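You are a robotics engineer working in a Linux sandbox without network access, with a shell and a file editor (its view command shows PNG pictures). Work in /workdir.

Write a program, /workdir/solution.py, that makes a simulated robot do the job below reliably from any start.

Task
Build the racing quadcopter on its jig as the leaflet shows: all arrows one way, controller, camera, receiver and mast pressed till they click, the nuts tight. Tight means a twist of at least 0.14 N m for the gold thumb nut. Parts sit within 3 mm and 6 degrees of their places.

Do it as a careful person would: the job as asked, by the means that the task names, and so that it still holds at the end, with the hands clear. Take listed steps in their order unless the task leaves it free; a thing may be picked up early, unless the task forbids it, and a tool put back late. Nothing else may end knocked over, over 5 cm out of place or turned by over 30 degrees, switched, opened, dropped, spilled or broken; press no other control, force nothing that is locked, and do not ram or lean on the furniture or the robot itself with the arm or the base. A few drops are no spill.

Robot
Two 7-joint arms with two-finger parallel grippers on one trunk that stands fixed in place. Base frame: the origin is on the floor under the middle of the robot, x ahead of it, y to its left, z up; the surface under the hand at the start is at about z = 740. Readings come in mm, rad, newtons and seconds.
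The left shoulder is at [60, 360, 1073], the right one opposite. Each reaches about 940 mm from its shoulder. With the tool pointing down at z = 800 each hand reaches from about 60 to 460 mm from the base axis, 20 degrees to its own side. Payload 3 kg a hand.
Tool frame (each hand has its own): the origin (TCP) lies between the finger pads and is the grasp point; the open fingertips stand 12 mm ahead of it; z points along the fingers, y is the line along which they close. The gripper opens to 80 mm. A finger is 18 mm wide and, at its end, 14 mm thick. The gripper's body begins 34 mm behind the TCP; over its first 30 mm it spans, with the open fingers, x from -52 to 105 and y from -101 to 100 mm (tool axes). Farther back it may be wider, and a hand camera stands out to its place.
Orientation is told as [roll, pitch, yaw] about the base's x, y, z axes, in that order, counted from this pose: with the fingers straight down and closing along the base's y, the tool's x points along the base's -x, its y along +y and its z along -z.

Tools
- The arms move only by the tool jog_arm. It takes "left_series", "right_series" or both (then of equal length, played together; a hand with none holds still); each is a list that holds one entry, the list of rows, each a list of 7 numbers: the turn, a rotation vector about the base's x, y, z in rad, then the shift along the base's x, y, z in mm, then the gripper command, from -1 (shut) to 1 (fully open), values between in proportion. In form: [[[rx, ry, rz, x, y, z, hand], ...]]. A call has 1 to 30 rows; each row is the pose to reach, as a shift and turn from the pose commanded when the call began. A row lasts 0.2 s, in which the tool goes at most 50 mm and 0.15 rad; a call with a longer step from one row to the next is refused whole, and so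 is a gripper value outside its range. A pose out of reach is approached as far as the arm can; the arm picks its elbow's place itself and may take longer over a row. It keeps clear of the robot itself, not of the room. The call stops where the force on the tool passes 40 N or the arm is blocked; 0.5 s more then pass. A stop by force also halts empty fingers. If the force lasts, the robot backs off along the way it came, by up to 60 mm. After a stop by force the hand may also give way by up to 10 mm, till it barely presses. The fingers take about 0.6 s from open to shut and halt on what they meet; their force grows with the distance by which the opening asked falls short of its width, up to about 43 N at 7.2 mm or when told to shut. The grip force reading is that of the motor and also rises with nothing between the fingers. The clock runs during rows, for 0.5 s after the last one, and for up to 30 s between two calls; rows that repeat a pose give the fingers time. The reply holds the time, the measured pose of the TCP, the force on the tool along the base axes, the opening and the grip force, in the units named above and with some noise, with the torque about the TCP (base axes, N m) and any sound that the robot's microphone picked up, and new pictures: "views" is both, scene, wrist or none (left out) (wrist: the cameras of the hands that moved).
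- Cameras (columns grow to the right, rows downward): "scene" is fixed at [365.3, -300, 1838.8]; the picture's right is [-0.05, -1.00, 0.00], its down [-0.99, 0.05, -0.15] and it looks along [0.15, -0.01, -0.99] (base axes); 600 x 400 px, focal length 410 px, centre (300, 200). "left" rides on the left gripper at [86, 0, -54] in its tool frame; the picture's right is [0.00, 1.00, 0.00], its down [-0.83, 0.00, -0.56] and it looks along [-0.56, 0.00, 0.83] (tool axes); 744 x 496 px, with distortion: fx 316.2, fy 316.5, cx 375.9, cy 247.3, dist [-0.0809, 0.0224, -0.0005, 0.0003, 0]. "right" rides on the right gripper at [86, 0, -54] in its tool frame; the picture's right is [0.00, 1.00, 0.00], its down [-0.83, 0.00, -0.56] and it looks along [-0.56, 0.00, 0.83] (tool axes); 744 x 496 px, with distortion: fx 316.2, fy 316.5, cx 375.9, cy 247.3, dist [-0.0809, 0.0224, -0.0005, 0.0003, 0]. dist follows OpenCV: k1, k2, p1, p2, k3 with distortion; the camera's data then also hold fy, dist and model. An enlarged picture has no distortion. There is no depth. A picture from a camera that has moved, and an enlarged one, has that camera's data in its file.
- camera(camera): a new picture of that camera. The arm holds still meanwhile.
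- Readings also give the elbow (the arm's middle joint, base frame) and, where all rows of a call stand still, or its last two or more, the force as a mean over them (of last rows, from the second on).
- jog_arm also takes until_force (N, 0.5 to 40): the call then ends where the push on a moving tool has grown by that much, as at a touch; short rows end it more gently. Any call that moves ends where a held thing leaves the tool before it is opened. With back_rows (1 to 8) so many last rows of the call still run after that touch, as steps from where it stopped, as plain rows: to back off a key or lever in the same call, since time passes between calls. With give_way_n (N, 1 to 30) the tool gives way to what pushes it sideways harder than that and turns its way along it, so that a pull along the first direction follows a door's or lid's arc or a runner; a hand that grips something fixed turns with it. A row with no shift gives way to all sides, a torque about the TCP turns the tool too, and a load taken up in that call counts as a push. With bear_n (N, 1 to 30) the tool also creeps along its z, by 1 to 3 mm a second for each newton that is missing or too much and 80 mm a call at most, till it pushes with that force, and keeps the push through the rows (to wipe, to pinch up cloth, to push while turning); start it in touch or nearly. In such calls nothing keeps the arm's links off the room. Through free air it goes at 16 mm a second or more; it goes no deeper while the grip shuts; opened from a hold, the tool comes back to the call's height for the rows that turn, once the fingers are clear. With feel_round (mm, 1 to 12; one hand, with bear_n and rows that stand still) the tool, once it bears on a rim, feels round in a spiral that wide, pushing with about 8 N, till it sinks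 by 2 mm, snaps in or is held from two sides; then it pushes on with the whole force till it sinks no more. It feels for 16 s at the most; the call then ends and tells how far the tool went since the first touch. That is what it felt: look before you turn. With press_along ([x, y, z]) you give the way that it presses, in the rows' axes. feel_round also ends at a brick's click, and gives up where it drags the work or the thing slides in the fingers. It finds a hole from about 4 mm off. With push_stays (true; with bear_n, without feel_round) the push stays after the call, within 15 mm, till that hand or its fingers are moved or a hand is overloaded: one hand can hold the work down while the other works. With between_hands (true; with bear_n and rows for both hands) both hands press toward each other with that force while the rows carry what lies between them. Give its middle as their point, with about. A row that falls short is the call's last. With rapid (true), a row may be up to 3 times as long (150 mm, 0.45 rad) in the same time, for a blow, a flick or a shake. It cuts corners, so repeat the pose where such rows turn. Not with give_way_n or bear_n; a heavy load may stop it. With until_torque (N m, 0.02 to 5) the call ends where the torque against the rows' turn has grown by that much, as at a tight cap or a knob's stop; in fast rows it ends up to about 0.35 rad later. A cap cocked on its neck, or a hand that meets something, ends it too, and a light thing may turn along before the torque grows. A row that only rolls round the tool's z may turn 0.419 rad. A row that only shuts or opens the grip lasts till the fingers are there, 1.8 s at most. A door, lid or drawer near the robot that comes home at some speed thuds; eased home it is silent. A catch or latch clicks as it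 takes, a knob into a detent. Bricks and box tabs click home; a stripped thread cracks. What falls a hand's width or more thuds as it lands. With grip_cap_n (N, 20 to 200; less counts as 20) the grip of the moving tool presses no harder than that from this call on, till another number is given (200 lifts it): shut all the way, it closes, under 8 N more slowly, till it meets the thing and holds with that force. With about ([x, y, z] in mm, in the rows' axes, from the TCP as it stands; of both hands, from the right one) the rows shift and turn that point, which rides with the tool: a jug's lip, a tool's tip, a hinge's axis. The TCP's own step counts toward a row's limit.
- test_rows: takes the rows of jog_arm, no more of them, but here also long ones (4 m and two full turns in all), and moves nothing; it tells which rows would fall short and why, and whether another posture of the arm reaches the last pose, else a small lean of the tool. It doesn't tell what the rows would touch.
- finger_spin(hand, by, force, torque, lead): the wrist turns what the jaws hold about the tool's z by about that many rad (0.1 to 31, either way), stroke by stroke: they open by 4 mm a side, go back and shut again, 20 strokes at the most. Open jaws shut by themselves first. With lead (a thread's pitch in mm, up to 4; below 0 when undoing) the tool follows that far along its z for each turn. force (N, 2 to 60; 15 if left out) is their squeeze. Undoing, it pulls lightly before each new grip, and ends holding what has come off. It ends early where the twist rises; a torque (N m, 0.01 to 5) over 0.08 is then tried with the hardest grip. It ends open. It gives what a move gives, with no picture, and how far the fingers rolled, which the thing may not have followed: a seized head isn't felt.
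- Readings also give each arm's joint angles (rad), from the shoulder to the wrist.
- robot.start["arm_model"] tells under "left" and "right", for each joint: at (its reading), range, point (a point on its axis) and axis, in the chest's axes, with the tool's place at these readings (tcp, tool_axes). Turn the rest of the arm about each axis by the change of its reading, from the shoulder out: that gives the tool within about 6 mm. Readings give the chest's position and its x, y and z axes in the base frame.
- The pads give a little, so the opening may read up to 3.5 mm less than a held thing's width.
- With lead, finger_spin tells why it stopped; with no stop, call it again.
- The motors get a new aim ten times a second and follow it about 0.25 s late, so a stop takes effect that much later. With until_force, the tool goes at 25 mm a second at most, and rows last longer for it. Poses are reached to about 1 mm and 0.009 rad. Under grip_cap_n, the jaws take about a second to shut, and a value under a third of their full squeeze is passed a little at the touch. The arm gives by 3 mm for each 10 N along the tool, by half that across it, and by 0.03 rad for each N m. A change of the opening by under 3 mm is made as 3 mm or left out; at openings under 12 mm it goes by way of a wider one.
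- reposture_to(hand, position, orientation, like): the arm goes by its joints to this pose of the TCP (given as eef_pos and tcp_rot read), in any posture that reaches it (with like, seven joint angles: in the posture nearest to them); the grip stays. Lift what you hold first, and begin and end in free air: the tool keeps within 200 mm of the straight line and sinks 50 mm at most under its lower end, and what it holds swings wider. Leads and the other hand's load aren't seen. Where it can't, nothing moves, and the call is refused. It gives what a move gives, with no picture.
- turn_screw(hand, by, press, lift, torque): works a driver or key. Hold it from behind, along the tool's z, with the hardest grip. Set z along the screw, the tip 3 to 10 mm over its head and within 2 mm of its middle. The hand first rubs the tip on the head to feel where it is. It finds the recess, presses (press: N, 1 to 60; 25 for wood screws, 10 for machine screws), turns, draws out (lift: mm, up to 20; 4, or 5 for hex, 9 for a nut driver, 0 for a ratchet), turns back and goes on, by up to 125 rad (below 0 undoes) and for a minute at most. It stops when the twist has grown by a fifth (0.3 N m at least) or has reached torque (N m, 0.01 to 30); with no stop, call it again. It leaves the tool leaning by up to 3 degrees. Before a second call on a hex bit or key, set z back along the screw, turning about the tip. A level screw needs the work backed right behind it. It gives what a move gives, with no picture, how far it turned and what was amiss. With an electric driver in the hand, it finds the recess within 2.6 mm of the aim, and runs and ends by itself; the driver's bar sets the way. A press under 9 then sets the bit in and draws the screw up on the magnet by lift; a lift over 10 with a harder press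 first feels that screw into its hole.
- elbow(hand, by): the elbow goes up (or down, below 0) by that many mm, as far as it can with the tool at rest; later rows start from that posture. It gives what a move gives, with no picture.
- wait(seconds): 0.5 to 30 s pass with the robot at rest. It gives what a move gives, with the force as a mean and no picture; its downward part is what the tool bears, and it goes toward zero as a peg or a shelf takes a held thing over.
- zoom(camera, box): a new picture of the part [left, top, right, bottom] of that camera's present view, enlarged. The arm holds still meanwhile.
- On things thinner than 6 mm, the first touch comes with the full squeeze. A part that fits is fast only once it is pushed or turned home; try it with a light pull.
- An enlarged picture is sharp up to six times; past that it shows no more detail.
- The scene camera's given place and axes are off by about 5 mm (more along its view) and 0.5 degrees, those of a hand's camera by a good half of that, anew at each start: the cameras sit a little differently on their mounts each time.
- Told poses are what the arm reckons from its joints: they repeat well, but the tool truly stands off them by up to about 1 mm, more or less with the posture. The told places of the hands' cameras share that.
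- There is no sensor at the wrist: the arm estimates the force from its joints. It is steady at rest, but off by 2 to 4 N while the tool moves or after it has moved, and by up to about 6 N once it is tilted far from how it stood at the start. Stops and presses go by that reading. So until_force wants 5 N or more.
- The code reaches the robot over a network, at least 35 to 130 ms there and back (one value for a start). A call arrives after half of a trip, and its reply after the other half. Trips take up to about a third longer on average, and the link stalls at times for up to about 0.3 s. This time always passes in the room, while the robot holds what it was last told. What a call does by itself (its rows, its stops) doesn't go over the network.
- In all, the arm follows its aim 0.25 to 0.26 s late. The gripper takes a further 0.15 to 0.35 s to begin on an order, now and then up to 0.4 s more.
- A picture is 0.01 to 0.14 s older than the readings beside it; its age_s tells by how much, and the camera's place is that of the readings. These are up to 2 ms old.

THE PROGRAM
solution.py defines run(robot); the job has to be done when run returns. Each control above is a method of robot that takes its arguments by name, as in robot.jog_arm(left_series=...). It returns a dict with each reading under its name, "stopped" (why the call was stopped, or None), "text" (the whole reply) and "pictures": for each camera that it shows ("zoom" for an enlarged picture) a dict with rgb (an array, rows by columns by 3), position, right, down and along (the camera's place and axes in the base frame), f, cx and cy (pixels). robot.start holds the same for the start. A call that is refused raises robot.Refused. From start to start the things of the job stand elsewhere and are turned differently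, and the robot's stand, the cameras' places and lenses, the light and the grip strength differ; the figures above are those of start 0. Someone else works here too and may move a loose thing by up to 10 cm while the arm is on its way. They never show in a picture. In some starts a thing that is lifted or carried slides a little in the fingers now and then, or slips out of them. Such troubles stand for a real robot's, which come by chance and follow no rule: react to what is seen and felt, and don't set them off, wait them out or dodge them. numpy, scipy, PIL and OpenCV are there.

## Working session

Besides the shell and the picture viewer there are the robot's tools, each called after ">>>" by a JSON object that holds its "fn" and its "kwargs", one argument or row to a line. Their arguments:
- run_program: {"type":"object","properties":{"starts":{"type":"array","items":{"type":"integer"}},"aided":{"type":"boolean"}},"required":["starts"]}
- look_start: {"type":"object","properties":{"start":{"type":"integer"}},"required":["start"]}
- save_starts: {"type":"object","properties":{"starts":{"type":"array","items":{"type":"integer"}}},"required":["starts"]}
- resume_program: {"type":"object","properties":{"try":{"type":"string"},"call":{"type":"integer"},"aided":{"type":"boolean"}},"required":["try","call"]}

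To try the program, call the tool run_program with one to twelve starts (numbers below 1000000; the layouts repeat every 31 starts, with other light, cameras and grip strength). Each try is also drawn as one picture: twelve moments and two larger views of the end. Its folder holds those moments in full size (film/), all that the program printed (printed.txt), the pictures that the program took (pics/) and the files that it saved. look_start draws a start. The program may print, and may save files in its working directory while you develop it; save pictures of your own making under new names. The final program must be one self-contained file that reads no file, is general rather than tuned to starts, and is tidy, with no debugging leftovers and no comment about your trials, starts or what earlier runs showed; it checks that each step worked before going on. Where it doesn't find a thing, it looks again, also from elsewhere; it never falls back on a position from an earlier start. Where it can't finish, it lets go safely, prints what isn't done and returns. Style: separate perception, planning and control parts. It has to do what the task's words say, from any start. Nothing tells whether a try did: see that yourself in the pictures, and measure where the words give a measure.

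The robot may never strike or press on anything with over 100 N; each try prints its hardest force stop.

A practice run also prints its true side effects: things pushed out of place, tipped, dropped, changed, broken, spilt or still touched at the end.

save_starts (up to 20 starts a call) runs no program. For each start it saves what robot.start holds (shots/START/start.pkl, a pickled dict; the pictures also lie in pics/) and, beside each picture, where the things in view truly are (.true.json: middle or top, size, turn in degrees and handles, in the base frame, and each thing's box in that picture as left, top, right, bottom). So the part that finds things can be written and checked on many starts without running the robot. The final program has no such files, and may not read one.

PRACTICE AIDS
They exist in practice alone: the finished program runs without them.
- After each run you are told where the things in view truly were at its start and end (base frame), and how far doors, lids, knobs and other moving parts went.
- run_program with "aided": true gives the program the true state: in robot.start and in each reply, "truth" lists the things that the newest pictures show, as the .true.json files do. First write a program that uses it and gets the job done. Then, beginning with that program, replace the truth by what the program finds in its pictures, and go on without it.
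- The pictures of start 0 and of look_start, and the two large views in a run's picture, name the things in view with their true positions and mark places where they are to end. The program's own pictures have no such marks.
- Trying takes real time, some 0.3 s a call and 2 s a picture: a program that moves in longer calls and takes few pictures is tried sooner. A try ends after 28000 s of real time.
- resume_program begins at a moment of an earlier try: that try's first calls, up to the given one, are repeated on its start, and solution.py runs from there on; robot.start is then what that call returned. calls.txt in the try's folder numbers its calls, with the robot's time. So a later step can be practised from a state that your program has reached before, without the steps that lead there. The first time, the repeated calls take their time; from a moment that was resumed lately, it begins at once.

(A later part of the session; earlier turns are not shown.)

View /workdir/tmp/m.png

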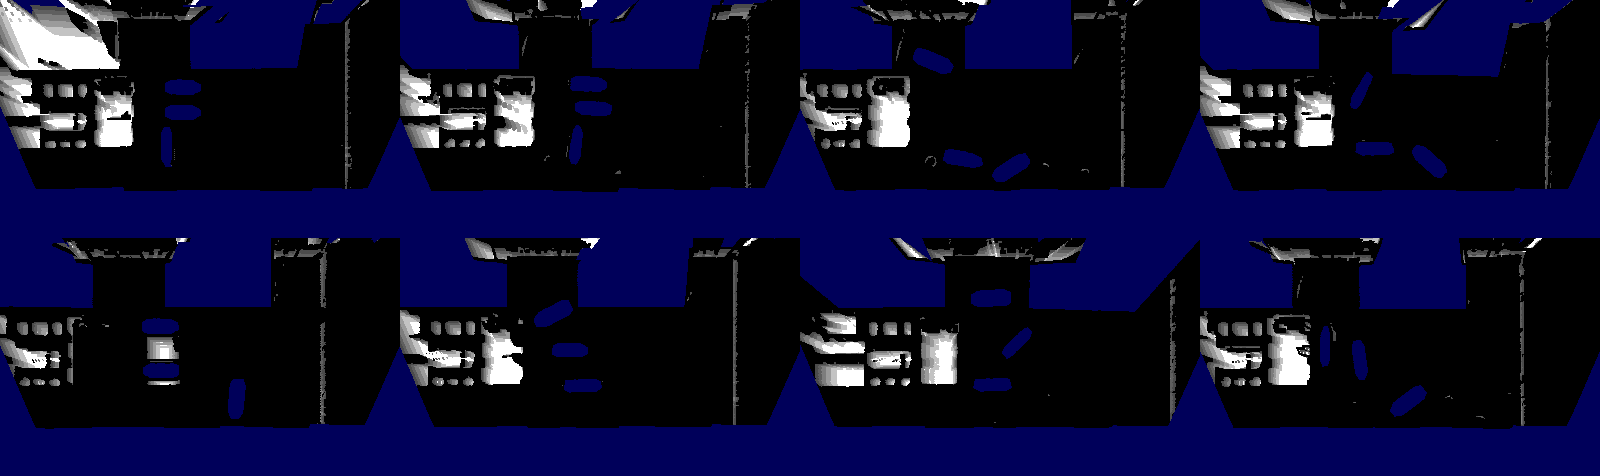

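```bash
cd /workdir && ls && wc -l src/*.py && cat dev.py && cat src/a_geometry.py
```

```text
__pycache__
dev.py
pics
runs
shots
solution.py
src
start0
tmp
xlib.py
  252 src/a_geometry.py
  179 src/b_models.py
  237 src/c_vision.py
  344 src/d_detect.py
   39 src/e_arm.py
   68 src/h_control.py
 1119 total
import glob,pickle,time
for f_ in sorted(glob.glob('/workdir/src/[a-y]_*.py')): exec(compile(open(f_).read(),f_,'exec'))
np.set_printoptions(suppress=True,precision=2,linewidth=170)
import copy
import functools
import itertools
from collections import Counter, namedtuple

import cv2
import numpy as np
from scipy.ndimage import distance_transform_edt
from scipy.spatial import ConvexHull
from scipy.spatial.transform import Rotation

# =====================================================================================
# Geometry (mm and rad; a pose is a 4 x 4 matrix)
# =====================================================================================

DEG = np.pi / 180
UP = np.array([0.0, 0.0, 1.0])


def shift(x=0.0, y=0.0, z=0.0):
    pose = np.eye(4)
    pose[:3, 3] = x, y, z
    return pose


def turn(x=0.0, y=0.0, z=0.0):
    """The pose of a rotation vector."""
    pose = np.eye(4)
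    pose[:3, :3] = cv2.Rodrigues(np.array([x, y, z], float))[0]
    return pose


def motion(step):
    """The pose of six numbers: a shift, then a rotation vector."""
    pose = turn(*step[3:6])
    pose[:3, 3] = step[:3]
    return pose


def flat(x, y, z, yaw):
    return motion([x, y, z, 0, 0, yaw])


def inverse(pose):
    back = np.eye(4)
    back[:3, :3] = pose[:3, :3].T
    back[:3, 3] = -pose[:3, :3].T @ pose[:3, 3]
    return back


def apply(pose, points):
    return np.asarray(points, float) @ pose[:3, :3].T + pose[:3, 3]


def moved(pose, step):
    """The pose shifted, and turned about its own origin, along the base's axes."""
    result = turn(*step[3:6]) @ pose
    result[:3, 3] = pose[:3, 3] + step[:3]
    return result


def step_between(start, end):
    """The step for which moved(start, step) is end."""
    spin = Rotation.from_matrix(end[:3, :3] @ start[:3, :3].T).as_rotvec()
    return np.r_[end[:3, 3] - start[:3, 3], spin]


def yaw_of(pose):
    return np.arctan2(pose[1, 0], pose[0, 0])


def tilt_of(pose):
    return np.arccos(np.clip(pose[2, 2], -1, 1))


def wrap(angle):
    return (angle + np.pi) % (2 * np.pi) - np.pi


def norm(vectors):
    vectors = np.asarray(vectors, float)
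    return np.sqrt(np.einsum("...k,...k->...", vectors, vectors))


def unit(vectors):
    return vectors / (norm(vectors)[..., None] + 1e-12)


def circle(x, y, radius, corners=None):
    angles = np.linspace(0, 2 * np.pi, corners or (24 if radius < 5.5 else 40), endpoint=False)
    return np.c_[x + radius * np.cos(angles), y + radius * np.sin(angles)]


def mirrored(half):
    """A closed outline from its half on the +y side."""
    return np.array(list(half) + [(x, -y) for x, y in half[::-1] if y != 0], float)


def at_height(outline, z):
    return np.c_[outline, np.full(len(outline), float(z))]


def prism(outline, low, high):
    return np.vstack([at_height(outline, low), at_height(outline, high)])


def box(x0, x1, y0, y1, z0, z1):
    return np.array(list(itertools.product((x0, x1), (y0, y1), (z0, z1))), float)


def lathe(x, y, *profile):
    """An upright round solid from its (radius, height) pairs."""
    corners = len(circle(0, 0, profile[0][0]))
    return np.vstack([at_height(circle(x, y, radius, corners), z) for radius, z in profile])


def cylinder(x, y, radius, low, high):
    return lathe(x, y, (radius, low), (radius, high))


def rod(start, end, radius):
    start, end = np.array(start, float), np.array(end, float)
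    way = unit(end - start)
    side = unit(np.cross(way, UP))
    ring = circle(0, 0, radius) @ np.array([side, np.cross(way, side)])
    return np.vstack([start + ring, end + ring])


def rounded_box(x0, x1, y0, y1, z0, z1, radius):
    ball = unit(np.array([p for p in itertools.product((0, 0.45, 1), repeat=3) if max(p) == 1]))
    inner = box(x0 + radius, x1 - radius, y0 + radius, y1 - radius, z0 + radius, z1 - radius)
    return np.vstack([corner + radius * ball * out for corner, out in zip(inner, box(-1, 1, -1, 1, -1, 1))])


class Solid:
    """A convex solid, as its bounding planes."""

    def __init__(self, corners):
        self.corners = corners
        self.hull = ConvexHull(corners)
        self.planes = np.unique(self.hull.equations.round(4), axis=0)
        self.middle = (corners.min(0) + corners.max(0)) / 2
        self.radius = norm(corners - self.middle).max()
        self.rims = corners
        if len(corners) <= 16:
            pairs = corners[np.array(list(itertools.combinations(range(len(corners)), 2)))]
            self.rims = np.vstack([corners] + [pairs[:, 0] + share * (pairs[:, 1] - pairs[:, 0]) for share in (0.3, 0.7)])

    def gaps(self, points):
        """A lower bound of each point's distance; below zero inside."""
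        return (points @ self.planes[:, :3].T + self.planes[:, 3]).max(1)

    def skin(self, spacing):
        """Points all over the solid's surface, about that far apart."""
        points = [self.corners]
        for a, b, c in self.corners[self.hull.simplices]:
            count = int(max(norm(a - b), norm(b - c), norm(c - a)) / spacing * 2) + 1
            u, v = np.array([(i, j) for i in range(count + 1) for j in range(count + 1 - i)]).T[..., None] / count
            points.append(a + u * (b - a) + v * (c - a))
        points = np.vstack(points)
        return points[np.unique(np.round(points / spacing), axis=0, return_index=True)[1]]

    def heights(self, pose, places):
        """How low and how high the solid, in that pose, reaches over each place; low is above high beside it."""
        normals = self.planes[:, :3] @ pose[:3, :3].T
        room = (normals @ pose[:3, 3] - self.planes[:, 3]) - places @ normals[:, :2].T
        rise = np.where(np.abs(normals[:, 2]) < 1e-4, 1e-4, normals[:, 2])
        return (room[:, rise < 0] / rise[rise < 0]).max(1), (room[:, rise > 0] / rise[rise > 0]).min(1)

    def hides(self, points, eye, grown):
        """Which points the solid, grown by that much, hides from the eye."""
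        rays = eye - points
        share = np.clip(((self.middle - points) * rays).sum(1) / (rays * rays).sum(1), 0, 1)
        hidden = norm(points + share[:, None] * rays - self.middle) < self.radius + max(grown, 0)
        if hidden.any():
            height = points[hidden] @ self.planes[:, :3].T + self.planes[:, 3] - grown
            slope = rays[hidden] @ self.planes[:, :3].T
            cut = -height / np.where(np.abs(slope) < 1e-9, 1e-9, slope)
            enter = np.where(slope <= -1e-9, cut, 0).max(1)
            leave = np.where(slope > -1e-9, cut, 1).min(1)
            hidden[hidden] = np.maximum(enter, 0) < leave
        return hidden


class Shape:
    """A rigid thing: convex solids, and outlines (holes, prints) that face up in its own frame.

    Both come as (colour, corners); the colour is None where it tells nothing.
    """

    def __init__(self, solids, marks=(), spacing=1.0):
        self.colours = [colour for colour, _ in solids]
        self.solids = [Solid(corners) for _, corners in solids]
        self.marks = list(marks)
        self.corners = np.vstack([corners for _, corners in list(solids) + self.marks])
        ends, sides, first = [], [], 0
        for solid in self.solids:
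            normals = solid.hull.equations[:, :3]
            for face, (triangle, others) in enumerate(zip(solid.hull.simplices, solid.hull.neighbors)):
                for k, other in enumerate(others):
                    if face < other and normals[face] @ normals[other] < 0.99999:
                        ends.append(first + np.delete(triangle, k))
                        sides.append((normals[face], normals[other]))
            first += len(solid.corners)
        for _, mark in marks:
            ends += [first + np.array([k, (k + 1) % len(mark)]) for k in range(len(mark))]
            sides += [(UP, UP)] * len(mark)
            first += len(mark)
        ends, sides = np.array(ends), np.array(sides)
        lengths = norm(self.corners[ends[:, 1]] - self.corners[ends[:, 0]])
        counts = np.maximum(1, np.round(lengths / spacing)).astype(int)
        edge = np.repeat(np.arange(len(ends)), counts)
        self.ends, self.sides, self.lengths = ends[edge], sides[edge], (lengths / counts)[edge]
        self.share = np.concatenate([(np.arange(n) + 0.5) / n for n in counts])[:, None]
        start, end = self.corners[self.ends[:, 0]], self.corners[self.ends[:, 1]]
        self.points, self.tangents = start + self.share * (end - start), unit(end - start)
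        bend = (self.sides[:, 0] * self.sides[:, 1]).sum(1)
        self.sharp = (bend < 0.5) | (bend == 1)
        self.middle = (self.corners.min(0) + self.corners.max(0)) / 2
        self.radius = norm(self.corners - self.middle).max()

    def hides(self, points, eye, grown=-0.05):
        hidden = np.zeros(len(points), bool)
        for solid in self.solids:
            hidden[~hidden] = solid.hides(points[~hidden], eye, grown)
        return hidden

    def edges_seen(self, eye, most):
        """Indices of up to so many edge points that show from the eye (given in the shape's frame)."""
        facing = np.einsum("nkj,nj->nk", self.sides, eye - self.points) > 0
        seen = np.flatnonzero((facing[:, 0] != facing[:, 1]) | (facing[:, 0] & self.sharp))
        run = np.cumsum(self.lengths[seen])
        seen = seen[np.unique(np.searchsorted(run, np.linspace(0, run[-1], most, endpoint=False)))]
        return seen[~self.hides(self.points[seen], eye)]

    def gaps(self, points):
        return np.min([solid.gaps(points) for solid in self.solids], axis=0)

    def relief(self, pose, pitch=1.0):
        """The shape from above, on a grid: its first cell, and each cell's top, solid (or -1) and that solid's foot."""
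        corners = apply(pose, self.corners)[:, :2] / pitch
        first = np.floor(corners.min(0)).astype(int) - 1
        size = np.ceil(corners.max(0)).astype(int) + 2 - first
        top, foot, owner = np.full(size, -np.inf, np.float32), np.zeros(size, np.float32), np.full(size, -1)
        for index, solid in enumerate(self.solids):
            span = apply(pose, solid.corners)[:, :2] / pitch - first
            cells = np.mgrid[tuple(slice(int(a), int(b) + 2) for a, b in zip(span.min(0), span.max(0)))].reshape(2, -1)
            low, high = solid.heights(pose, (cells.T + first) * pitch)
            above = (low <= high) & (high > top[tuple(cells)])
            cells = tuple(cells[:, above])
            top[cells], foot[cells], owner[cells] = high[above], low[above], index
        return first, top, owner, foot
```

```bash
cd /workdir && cat src/b_models.py
```

```text
# =====================================================================================
# The kit. A part's frame has its origin on the underside, x along the arrow and z up.
# =====================================================================================

def arrow(x, length, z):
    half = [(x - length / 2, 0.13 * length), (x, 0.13 * length), (x, 0.35 * length), (x + length / 2, 0)]
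    return at_height(mirrored(half), z)


def hole(x, y, radius, z):
    return None, at_height(circle(x, y, radius), z)


def pin(x, y, radius, low, high, bevel, run=None):
    return lathe(x, y, (radius, low), (radius, high - (run or bevel)), (radius - bevel, high))


def four(x, y):
    return [(x, y), (x, -y), (-x, y), (-x, -y)]


def block(half_x, half_y, bevel, low, high):
    half = [(-half_x, half_y - bevel), (bevel - half_x, half_y), (half_x - bevel, half_y), (half_x, half_y - bevel)]
    return prism(mirrored(half), low, high)


def motor_arm(colour):
    """The origin is at the hole for the stud, and the motor lies along x."""
    return Shape([(colour, prism(mirrored([(-21, 5), (-8, 8.5), (84, 7.1)]), 0, 5)),
                  (colour, cylinder(96, 0, 15.5, 0, 5)), (colour, rounded_box(34, 60, -5.8, 5.8, 3, 10, 1.2)),
                  ("black", box(60, 83, -3.9, 3.9, 4, 6.6)), (None, cylinder(96, 0, 12, 5, 10)),
                  ("black", pin(96, 0, 13.9, 10, 24, 0.8)), (None, pin(96, 0, 2.5, 24, 34, 0.5))],
                 [hole(0, 0, 2.7, 5), hole(-15, 0, 1.75, 5)] + [hole(96 + x, y, 2.55, 24) for x, y in circle(0, 0, 8.5, 6)])


STUDS = four(40, 22)
POSTS = four(15.25, 15.25)
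PLATE = prism(mirrored([(-75, 18), (-52, 29), (52, 29), (80, 14)]), 0, 3)
BOARD = mirrored([(-20.5, 16.5), (-19.33, 19.33), (-16.5, 20.5), (16.5, 20.5), (19.33, 19.33), (20.5, 16.5)])
STUD_HOLES = [hole(x, y, 2.8, 3) for x, y in STUDS]

SHAPES = {
    "jig": Shape(
        [("wood", box(-124.3, 124.3, -106.3, 106.3, 0, 6)), (None, box(-71.75, 74.65, -19.8, 19.8, 6, 17.6)),
         (None, pin(-63, 0, 4.9, 17.6, 24.9, 0.8)), (None, pin(65.9, 0, 3, 17.6, 24.9, 0.8))]
        + [(None, cylinder(x, y, 11.75, 6, 20.6)) for x, y in four(107.5, 89.6)],
        [("orange", arrow(99.8, 35.8, 6))], spacing=2),
    "rack": Shape(
        [("wood", box(-130, 130, -57.5, 57.5, 0, 5))]
        + [("wood", box(-130, 130, y - 4, y + 4, 5, 15)) for y in (-39.5, 39.5)], spacing=3),
    "peg strip": Shape(
        [("wood", box(-80, 80, -16, 16, 0, 5.5))] + [(None, cylinder(x, 0, 2.2, 5.5, 16)) for x in (-60, -20, 20, 60)],
        spacing=2),
    "leaflet": Shape(
        [("white", np.array([(x, y, z) for y in (-210, 210) for x, z in ((0, 0), (131, 266.5), (132, 266), (1, 0))])),
         (None, np.array([(x, y, z) for y in (-209, 209) for x, z in ((2, 0), (62, 120), (165, 0))]))], spacing=5),
    "bottom plate": Shape(
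        [("black", PLATE)] + [(None, pin(x, y, 2.5, 3, 52.4, 1, 1.2)) for x, y in STUDS]
        + [(None, pin(x, y, 1.4, 3, 7.6, 0.5)) for x, y in four(29.39, 11.39)],
        [("orange", arrow(0, 32.2, 3.15)), hole(-63, 0, 5.25, 3), hole(66, 0, 3.25, 3)]),
    "orange arm": motor_arm("orange"),
    "white arm": motor_arm("white"),
    "deck plate": Shape(
        [("grey", PLATE)] + [(None, pin(x, y, 1.5, 3, 22.4, 0.6, 1.2)) for x, y in POSTS]
        + [(None, pin(x, 0, radius, 3, 8, 0.6)) for x, radius in ((-64, 2.5), (-53.5, 1.5), (56, 2.5), (66.5, 1.5))],
        [("orange", arrow(31, 14.1, 3.1)), ("black", at_height(mirrored([(-11.5, 11.5), (11.5, 11.5)]), 3.2))]
        + STUD_HOLES),
    "power board": Shape(
        [("blue", prism(BOARD, 0, 9)), ("black", rod((-25, -9, 4.5), (-25, 9, 4.5), 4.35))],
        [("white", arrow(0, 20.1, 9)), ("black", at_height([(-9, -15), (9, -15), (9, -19), (-9, -19)], 9))]
        + [hole(x, y, 1.9, 9) for x, y in POSTS]),
    "controller": Shape(
        [("red", prism(BOARD, 4.3, 10)), ("black", prism(BOARD, 0, 4.3))],
        [("white", arrow(0, 20.1, 10))] + [hole(x, y, 1.9, 10) for x, y in POSTS]),
    "receiver": Shape(
        [("green", rounded_box(-10.9, 10.9, -9.4, 9.4, 6.4, 16, 1.4)), ("green", block(10.7, 9.2, 0.8, 0, 6.4))]
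        + [("black", rod((-10.9, 5.2 * side, 11.7), (-26.8, 10.9 * side, 15.4), 1.3)) for side in (1, -1)]),
    "camera": Shape(
        [("yellow", rounded_box(-11, 11, -9.5, 9.5, 5.5, 24, 2.1)), ("yellow", block(10.9, 9.4, 1.2, 0, 5.5)),
         ("black", apply(shift(0, 0, 14.5) @ turn(0, np.pi / 2, 0), pin(0, 0, 6.9, 11, 20, 1)))]),
    "standoff": Shape([("purple", cylinder(0, 0, 6, 0, 30))], [hole(0, 0, 2.9, 30)]),
    "top plate": Shape(
        [("black", PLATE), (None, pin(0, 0, 4, 3, 12.2, 1))], [("orange", arrow(64, 22.2, 3.1))] + STUD_HOLES),
    "nut": Shape([("yellow", cylinder(0, 0, 10.1, 2.1, 12)), (None, cylinder(0, 0, 7.2, 0, 2.1))], [hole(0, 0, 2.7, 12)]),
    "mast": Shape(
        [("white", lathe(0, 0, (19, 36), (19, 41), (18.6, 42.5), (17.5, 43.6), (16, 44))),
         ("black", cylinder(0, 0, 14, 0, 9.5)), ("black", cylinder(0, 0, 8.6, 9.5, 12.2)),
         ("black", cylinder(0, 0, 4, 12.2, 36))]),
}

ROUND = ("standoff", "nut", "mast")
SIDES = [(0, 1, 0), (0, -1, 0)]
FALLEN = {  # the directions, in a part's frame, that can point down when it does not stand upright
    "bottom plate": [(0, 0, 1), (0, 1, 0.09), (0, -1, 0.09)], "deck plate": [(0, 0.25, 1), (0, -0.25, 1)],
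    "top plate": [(0, 0.2, 1), (0, -0.2, 1)], "orange arm": [(-0.07, 1, 0.08), (-0.07, -1, 0.08)],
    "white arm": [(-0.07, 1, 0.08), (-0.07, -1, 0.08)], "power board": [(0, 0, 1), (1, 0, 0)] + SIDES,
    "controller": [(0, 0, 1), (1, 0, 0), (-1, 0, 0)] + SIDES, "receiver": SIDES + [(0, 0, 1), (1, 0, 0)],
    "camera": SIDES + [(0, 0, 1), (-1, 0, 0)], "standoff": [(0, 1, 0)], "nut": [(0, 0, 1), (0, 1, 0)],
    "mast": [(0, 1, -0.14), (0, 0, 1)]}


@functools.cache
def rests(kind):
    """The poses in which a thing can lie on a level top, its middle over the origin; upright comes first."""
    shape, poses = SHAPES[kind], []
    for down in unit(np.array([-UP] + FALLEN.get(kind, []), float)):
        axis = np.cross(down, -UP)
        pose = turn(*(unit(axis) if axis.any() else np.array([1.0, 0, 0])) * np.arccos(-down[2]))
        middle = apply(pose, shape.middle)
        poses.append(shift(-middle[0], -middle[1], -apply(pose, shape.corners)[:, 2].min()) @ pose)
    return poses


def finger_solids(width):
    """The two fingers, that far apart, in the tool's frame: pads, tips and their slanted stems."""
    side = [(-8.55, -5.3), (8.55, -5.3), (8.55, 9.85), (6.2, 12), (-6.2, 12), (-8.55, 9.85)]
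    stem = [(8.55, 8.1, -5.3), (8.55, 15.6, -5.3), (10.6, 25.05, -22.5), (10.6, 17.4, -22.5)]
    finger = [np.array([(x, y, z) for x, z in side for y in faces]) for faces in ((-0.1, 9.45), (9.45, 14.3))]
    finger.append(np.array([(sign * x, y, z) for sign in (1, -1) for x, y, z in stem]))
    return [apply(turn(z=angle) @ shift(y=width / 2), solid) for angle in (0, np.pi) for solid in finger]


def palm_solids(width):
    """The rest of the hand: the fingers' roots, the body, the box and the camera on it, and the flange."""
    roots = [apply(turn(z=angle) @ shift(y=width / 2), box(-10.6, 10.6, 11, 26, -34, -22.5)) for angle in (0, np.pi)]
    body = np.vstack([box(-21, 21, -101, 101, -36, -34), box(-32, 32, -104, 104, -100, -60)])
    return roots + [body, box(-53, -26, -16, 16, -84, -46), box(26, 106, -22, 22, -85, -58),
                    box(72, 106, -16, 16, -60, -43), cylinder(0, 0, 48, -160, -88)]


@functools.lru_cache(maxsize=8)
def hand_shape(width):
    return Shape([(None, solid) for solid in finger_solids(width) + palm_solids(width)[:3]], spacing=50)


# A seat: where a part belongs in the jig's frame, how far above that its holes meet the pins, and how it is made fast.
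Seat = namedtuple("Seat", "kind pose entry fastening", defaults=[None])
ARM_SEATS = [Seat("orange arm" if x > 0 else "white arm", flat(x, y, 21, np.arctan2(np.sign(y), np.sign(x))), 49.4)
             for x, y in STUDS]
SEATS = ([Seat("bottom plate", shift(z=18), 7)] + ARM_SEATS
         + [Seat("deck plate", shift(z=26), 44.4), Seat("power board", shift(z=29), 19.4),
            Seat("controller", shift(z=38), 10.4, "click"), Seat("receiver", shift(-59, 0, 29), 5, "click"),
            Seat("camera", shift(61, 0, 29), 5, "click")]
         + [Seat("standoff", shift(x, y, 29), 41.4) for x, y in STUDS] + [Seat("top plate", shift(z=59), 11.4)]
         + [Seat("nut", shift(x, y, 62), 8.4, "thread") for x, y in STUDS] + [Seat("mast", shift(z=62), 9.2, "click")])
KIT = Counter(seat.kind for seat in SEATS)

# A pinch: a point between two faces, the line across them (None if the part is round there), their distance,
# how far past the point the fingertips should and must reach, and a cost. Those under 1 are firm enough for fitting.
Pinch = namedtuple("Pinch", "point axis width sink least cost")
ALONG, ACROSS = (1, 0, 0), (0, 1, 0)


def edge_pinches(*places):
    return [Pinch((x, 0, 1.5), ACROSS, 58, 4, 0.8, abs(x) / 40) for x in places]


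ARM_PINCHES = [Pinch((x, 0, 2.5), ACROSS, width, 4, 1, cost) for x, width, cost in
               ((46, 15.4, 0), (30, 15.8, 0.5), (62, 14.9, 0.6))] + [Pinch((96, 0, 17), None, 27.8, 5, 2, 2)]
BOARD_PINCHES = [Pinch((0, 0, 5), ACROSS, 41, 4, 1, 0), Pinch((0, 0, 5), (0, 0, 1), 10, 5, 1, 2)] + [
    Pinch((0, 0, 5), (1, y, 0), 54.7, 4, 1, 3) for y in (1, -1)]
PINCHES = {
    "bottom plate": edge_pinches(0, 9, -9) + [Pinch((x, 0, 42), ACROSS, 49, 6, 2, 2) for x in (40, -40)]
    + [Pinch((x, y, 40), None, 5, 6, 3, 4) for x, y in STUDS],
    "deck plate": edge_pinches(0, 10, -10, 25, -25) + [Pinch((0, 0, 14), (1, y, 0), 46.1, 5, 2, 3) for y in (1, -1)]
    + [Pinch((0, y, 14), ALONG, 33.5, 5, 2, 2.5) for y in (15.25, -15.25)]
    + [Pinch((x, 0, 14), ACROSS, 33.5, 5, 2, 2.5) for x in (15.25, -15.25)],
    "top plate": edge_pinches(0, 12, -12, 25, -25, 38, -38) + [Pinch((0, 0, 8), None, 8, 4, 2, 2.5)],
    "orange arm": ARM_PINCHES, "white arm": ARM_PINCHES,
    "power board": BOARD_PINCHES + [Pinch((-4.4, 0, 4.5), ALONG, 49.9, 4, 2, 1.5)],
    "controller": BOARD_PINCHES + [Pinch((0, 0, 5), ALONG, 41, 4, 1, 0.2)],
    "receiver": [Pinch((0, 0, 9), ACROSS, 18.8, 5, 2, 0), Pinch((0, 0, 8), (0, 0, 1), 16, 5, 2, 1)],
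    "camera": [Pinch((0, 0, 14.5), ACROSS, 19, 5, 2, 0), Pinch((4.5, 0, 14.5), ALONG, 31, 8, 3, 1),
               Pinch((0, 0, 12), (0, 0, 1), 24, 6, 2, 1)],
    "standoff": [Pinch((0, 0, 24), None, 12, 5, 2.5, 0), Pinch((0, 0, 15), (0, 0, 1), 30, 5, 2.5, 1)],
    "nut": [Pinch((0, 0, 7), None, 20.2, 4.5, 2, 0), Pinch((0, 0, 6), (0, 0, 1), 12, 5, 2.5, 1)],
    "mast": [Pinch((0, 0, 38.5), None, 38, 6, 2.5, 0), Pinch((0, 0, 5), None, 28, 5, 2.5, 1.5),
             Pinch((0, 0, 22), (0, 0, 1), 44, 5, 2.5, 2)],
}
```

```bash
cd /workdir && cat src/c_vision.py
```

```text
# =====================================================================================
# Perception, part 1: pictures, and fitting a shape's edges to them
# =====================================================================================

Fit = namedtuple("Fit", "pose score spread")


class View:
    """A picture with the pose of its camera (x right, y down, z ahead)."""

    def __init__(self, picture, camera, hiders=(), neutral=None):
        self.rgb = np.ascontiguousarray(picture["rgb"])
        self.focal = float(picture["f"]), float(picture.get("fy", picture["f"]))
        self.centre = float(picture["cx"]), float(picture["cy"])
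        self.lens = [float(term) for term in picture.get("dist", np.zeros(5))]
        self.size = np.array(self.rgb.shape[1::-1])
        self.camera = camera
        self.hiders = list(hiders)
        self.neutral = neutral
        self.mask, self.cache = None, {}

    @property
    def eye(self):
        return self.camera[:3, 3]

    def pixels(self, local):
        """Where points given in the camera's frame show."""
        depth = np.maximum(local[..., 2], 1e-3)
        x, y = local[..., 0] / depth, local[..., 1] / depth
        k1, k2, p1, p2, _ = self.lens
        if k1:
            r2 = np.minimum(x * x + y * y, 4)
            gain = 1 + r2 * (k1 + k2 * r2) + 2 * (p1 * y + p2 * x)
            x, y = x * gain + p2 * r2, y * gain + p1 * r2
        return np.stack([x * self.focal[0] + self.centre[0], y * self.focal[1] + self.centre[1]], -1)

    def project(self, points):
        return self.pixels((points - self.eye) @ self.camera[:3, :3])

    def cells(self, points):
        """The row and column at which each point shows, and whether it does; they are 0 where not."""
        pixels = self.project(points)
        columns = np.minimum(np.maximum(pixels[..., 0] + 0.5, 0), self.size[0] - 1).astype(np.intp)
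        rows = np.minimum(np.maximum(pixels[..., 1] + 0.5, 0), self.size[1] - 1).astype(np.intp)
        return rows, columns, self.unhidden()[rows, columns]

    def sees(self, points):
        return self.cells(points)[2]

    def covered(self, bodies):
        """The pixels that these (shape, pose) pairs cover, as ones."""
        mask = np.zeros(self.size[::-1], np.uint8)
        for shape, pose in bodies:
            for solid in shape.solids:
                local = apply(inverse(self.camera) @ pose, solid.rims)
                pixels = np.clip(self.pixels(local[local[:, 2] > 5]), -3000, 3000)
                if len(pixels) > 2:
                    cv2.fillConvexPoly(mask, cv2.convexHull(np.round(pixels).astype(np.int32)), 1)
        return mask

    def unhidden(self):
        """The pixels, short of the border, that nothing known to be in the way covers."""
        if self.mask is None:
            self.mask = cv2.dilate(self.covered(self.hiders), np.ones((5, 5), np.uint8), borderValue=1) == 0
        return self.mask

    def behind(self, bodies):
        """The same view with more things in the way."""
        other = copy.copy(self)
        other.hiders, other.mask = self.hiders + list(bodies), None
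        return other

    def on_level(self, pixels, z):
        """Where the rays through these pixels meet the height z."""
        matrix = np.array([[self.focal[0], 0, self.centre[0]], [0, self.focal[1], self.centre[1]], [0, 0, 1]])
        rays = cv2.undistortPoints(np.array(pixels, float).reshape(-1, 1, 2), matrix, np.array(self.lens))[:, 0]
        rays = at_height(rays, 1) @ self.camera[:3, :3].T
        return self.eye + rays * ((z - self.eye[2]) / np.minimum(rays[:, 2], -1e-3))[:, None]

    def scale(self, point):
        """Pixels to a millimetre at that point."""
        return self.focal[0] / max(apply(inverse(self.camera), point)[2], 20)

    def tones(self, blur):
        """The picture, smoothed, on a scale that gives edges in dark places their due."""
        if blur not in self.cache:
            smooth = cv2.GaussianBlur(self.rgb.astype(np.float32), (0, 0), blur)
            self.cache[blur] = np.sqrt((smooth + 4) / (self.rgb.mean() + 4)).astype(np.float32)
        return self.cache[blur]

    def edge_maps(self, reach):
        """For eight directions, how clear an edge lies within so many pixels, from 0 to 255."""
        key = ("edges", reach)
        if key not in self.cache:
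            tones = self.tones(1.0)
            across, down = (cv2.Sobel(tones, cv2.CV_32F, *way, scale=1 / 8) for way in ((1, 0), (0, 1)))
            xx, xy, yy = ((a * b).sum(2) for a, b in ((across, across), (across, down), (down, down)))
            strength = np.sqrt(xx + yy)
            ridge = np.maximum(strength - cv2.GaussianBlur(strength, (0, 0), 3.0) * 0.8, 0)
            clear = ridge / (ridge + 0.008)
            direction = np.arctan2(2 * xy, xx - yy)
            disc = cv2.getStructuringElement(cv2.MORPH_ELLIPSE, (2 * reach + 1,) * 2)
            maps = []
            for k in range(8):
                agree = np.clip(np.cos(direction - k * np.pi / 4) * 2.5 - 1.2, 0, 1)
                spread = cv2.dilate((clear * agree).astype(np.float32), disc)
                maps.append((255 * cv2.GaussianBlur(spread, (0, 0), 0.5 + 0.4 * reach)).astype(np.uint8))
            self.cache[key] = np.array(maps)
        return self.cache[key]

    def edge_offsets(self, pixels, normals, reach):
        """The likeliest edge across each pixel: its offset, strength, and whether it gets brighter."""
        span = int(np.ceil(1.5 * reach)) + 3
        steps = np.arange(-span, span + 1, dtype=np.float32)
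        line = pixels[:, None] + steps[None, :, None] * normals[:, None]
        side = normals[:, None, ::-1] * [1, -1]
        profile = sum(cv2.remap(self.tones(0.8), (line + k * side).astype(np.float32), None, cv2.INTER_LINEAR,
                                borderMode=cv2.BORDER_REPLICATE) for k in (-1.2, 0, 1.2)) / 3
        change = (profile[:, 2:] - profile[:, :-2]) / 2
        slope = norm(change)
        before, here, after = slope[:, :-2], slope[:, 1:-1], slope[:, 2:]
        peak = (here >= before) & (here > after)
        offset = steps[2:-2] + np.where(peak, (before - after) / np.minimum(2 * (before - 2 * here + after), -1e-9), 0)
        merit = peak * here / (here + 0.03) * np.exp(-0.5 * (offset / reach) ** 2)
        rows, best = np.arange(len(pixels)), merit.argmax(1)
        return offset[rows, best], (here * peak)[rows, best], np.sign(change[rows, best + 1].sum(1))


def outline(shape, pose, view, most):
    """The shape's edge points that show in the view: their indices, pixels and normals in the picture."""
    seen = shape.edges_seen(apply(inverse(pose), view.eye), most)
    seen = seen[view.sees(apply(pose, shape.points[seen]))]
    pixels = view.project(apply(pose, shape.points[seen]))
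    along = unit(view.project(apply(pose, shape.points[seen] + 0.1 * shape.tangents[seen])) - pixels)
    return seen, pixels, along[:, ::-1] * [1, -1]


def align(sights, spreads, reaches, most=500):
    """Finds the numbers that bring shapes' edges onto the edges in pictures.

    A sight is (shape, view, place), where place(numbers) is the shape's pose in the camera's frame.
    The numbers start at zero, and are expected to stay within their spreads. Each reach (mm) is one
    round of matching. Returns the numbers, the share of edge points that matched, and the covariance.
    """
    count = len(spreads)
    spreads = np.r_[spreads, 0.3]
    numbers = np.zeros(count + 1)
    for reach in reaches:
        matches = []
        for shape, view, place in sights:
            pose = view.camera @ place(numbers[:count])
            seen, pixels, normals = outline(shape, pose, view, most)
            if len(seen):
                window = float(np.clip(reach * view.scale(apply(pose, shape.middle)), 1.2, 25))
                offset, strength, polarity = view.edge_offsets(pixels, normals, window)
                matches.append((view, place, shape.points[seen], normals, (pixels * normals).sum(1) + offset,
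                                strength, polarity, np.full(len(seen), window)))
        if not matches:
            return numbers[:count], 0.0, np.diag(spreads[:count] ** 2)

        def misses(trial):
            return np.concatenate([(view.pixels(apply(place(trial[:count]), points)) * normals).sum(1)
                                   - found + trial[count] * polarity
                                   for view, place, points, normals, found, _, polarity, _ in matches])

        strength, window = (np.concatenate([match[k] for match in matches]) for k in (5, 7))
        trust = strength ** 2 / (strength ** 2 + 0.015 ** 2)
        miss = misses(numbers)
        slopes = np.stack([(misses(numbers + 1e-3 * step) - miss) * 1e3 for step in np.diag(spreads)], 1)
        change = np.zeros(count + 1)
        for tolerance in (1.0, 0.6, 0.4, 0.4):
            left = miss + slopes @ change
            weights = trust / (1 + (left / (tolerance * window)) ** 2) ** 2 / (0.8 + 0.2 * window) ** 2
            normal = slopes.T @ (slopes * weights[:, None]) + np.eye(count + 1)
            change = -np.linalg.solve(normal, slopes.T @ (weights * miss) + numbers / spreads)
        numbers = numbers + change * spreads
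    matched = float(np.mean(trust / (1 + ((miss + slopes @ change) / window) ** 4)))
    covariance = np.linalg.inv(normal) * np.outer(spreads, spreads)
    return numbers[:count], matched, covariance[:count, :count]


def refine(shape, pose, views, spreads, reaches=(1.5, 0.8, 0.4, 0.25, 0.25), most=500):
    """The pose near this one that fits best; spreads bound its shift and turn along the base's axes."""
    pivot = shift(*shape.middle)

    def changed(step):
        return moved(pose @ pivot, step) @ inverse(pivot)

    sights = [(shape, view, lambda step, back=inverse(view.camera): back @ changed(step)) for view in views]
    step, score, covariance = align(sights, np.array(spreads, float), reaches, most)
    return Fit(changed(step), score, np.sqrt(np.diag(covariance)))


def edge_scorer(shape, pose, views, most=160):
    """A function that tells how well the edges agree with the pictures, for each of many poses near this one."""
    middle, outlines = apply(pose, shape.middle), []
    for view in views:
        seen, _, normals = outline(shape, pose, view, most)
        outlines.append((view, shape.points[seen], np.round(np.arctan2(*normals.T[::-1]) * 8 / np.pi).astype(int) % 8))

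    def scores(poses, reach):
        total = np.zeros(len(poses))
        for view, points, direction in outlines:
            maps = view.edge_maps(int(np.clip(round(reach * view.scale(middle)), 1, 9)))
            rows, columns, _ = view.cells(placed(poses, points))
            total += maps[direction, rows, columns].sum(1)
        return total / 255 / max(sum(len(points) for _, points, _ in outlines), 25)

    return scores


def placed(poses, points):
    """The points in each of many poses."""
    return points @ poses[:, :3, :3].transpose(0, 2, 1) + poses[:, None, :3, 3]


def stepped(shape, pose, steps):
    """The poses after many steps, each a shift and a turn about the shape's middle."""
    middle = apply(pose, shape.middle)
    poses = np.tile(np.eye(4), (len(steps), 1, 1))
    spins = Rotation.from_rotvec(steps[:, 3:]).as_matrix()
    poses[:, :3, :3] = spins @ pose[:3, :3]
    poses[:, :3, 3] = spins @ (pose[:3, 3] - middle) + middle + steps[:, :3]
    return poses


def grid(*ranges):
    """All steps on a grid; each of six ranges is (extent, pitch), or 0 for none."""
    axes = [np.arange(-int(r[0] / r[1]), int(r[0] / r[1]) + 1) * r[1] if r else [0.0] for r in ranges]
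    return np.array(list(itertools.product(*axes)))


def best_step(shape, pose, views, steps, reach):
    """The pose after the step that suits the pictures' edges best, and its score."""
    poses, scorer = stepped(shape, pose, steps), edge_scorer(shape, pose, views)
    scores = np.concatenate([scorer(poses[first:first + 1000], reach) for first in range(0, len(poses), 1000)])
    return poses[scores.argmax()], scores.max()
```

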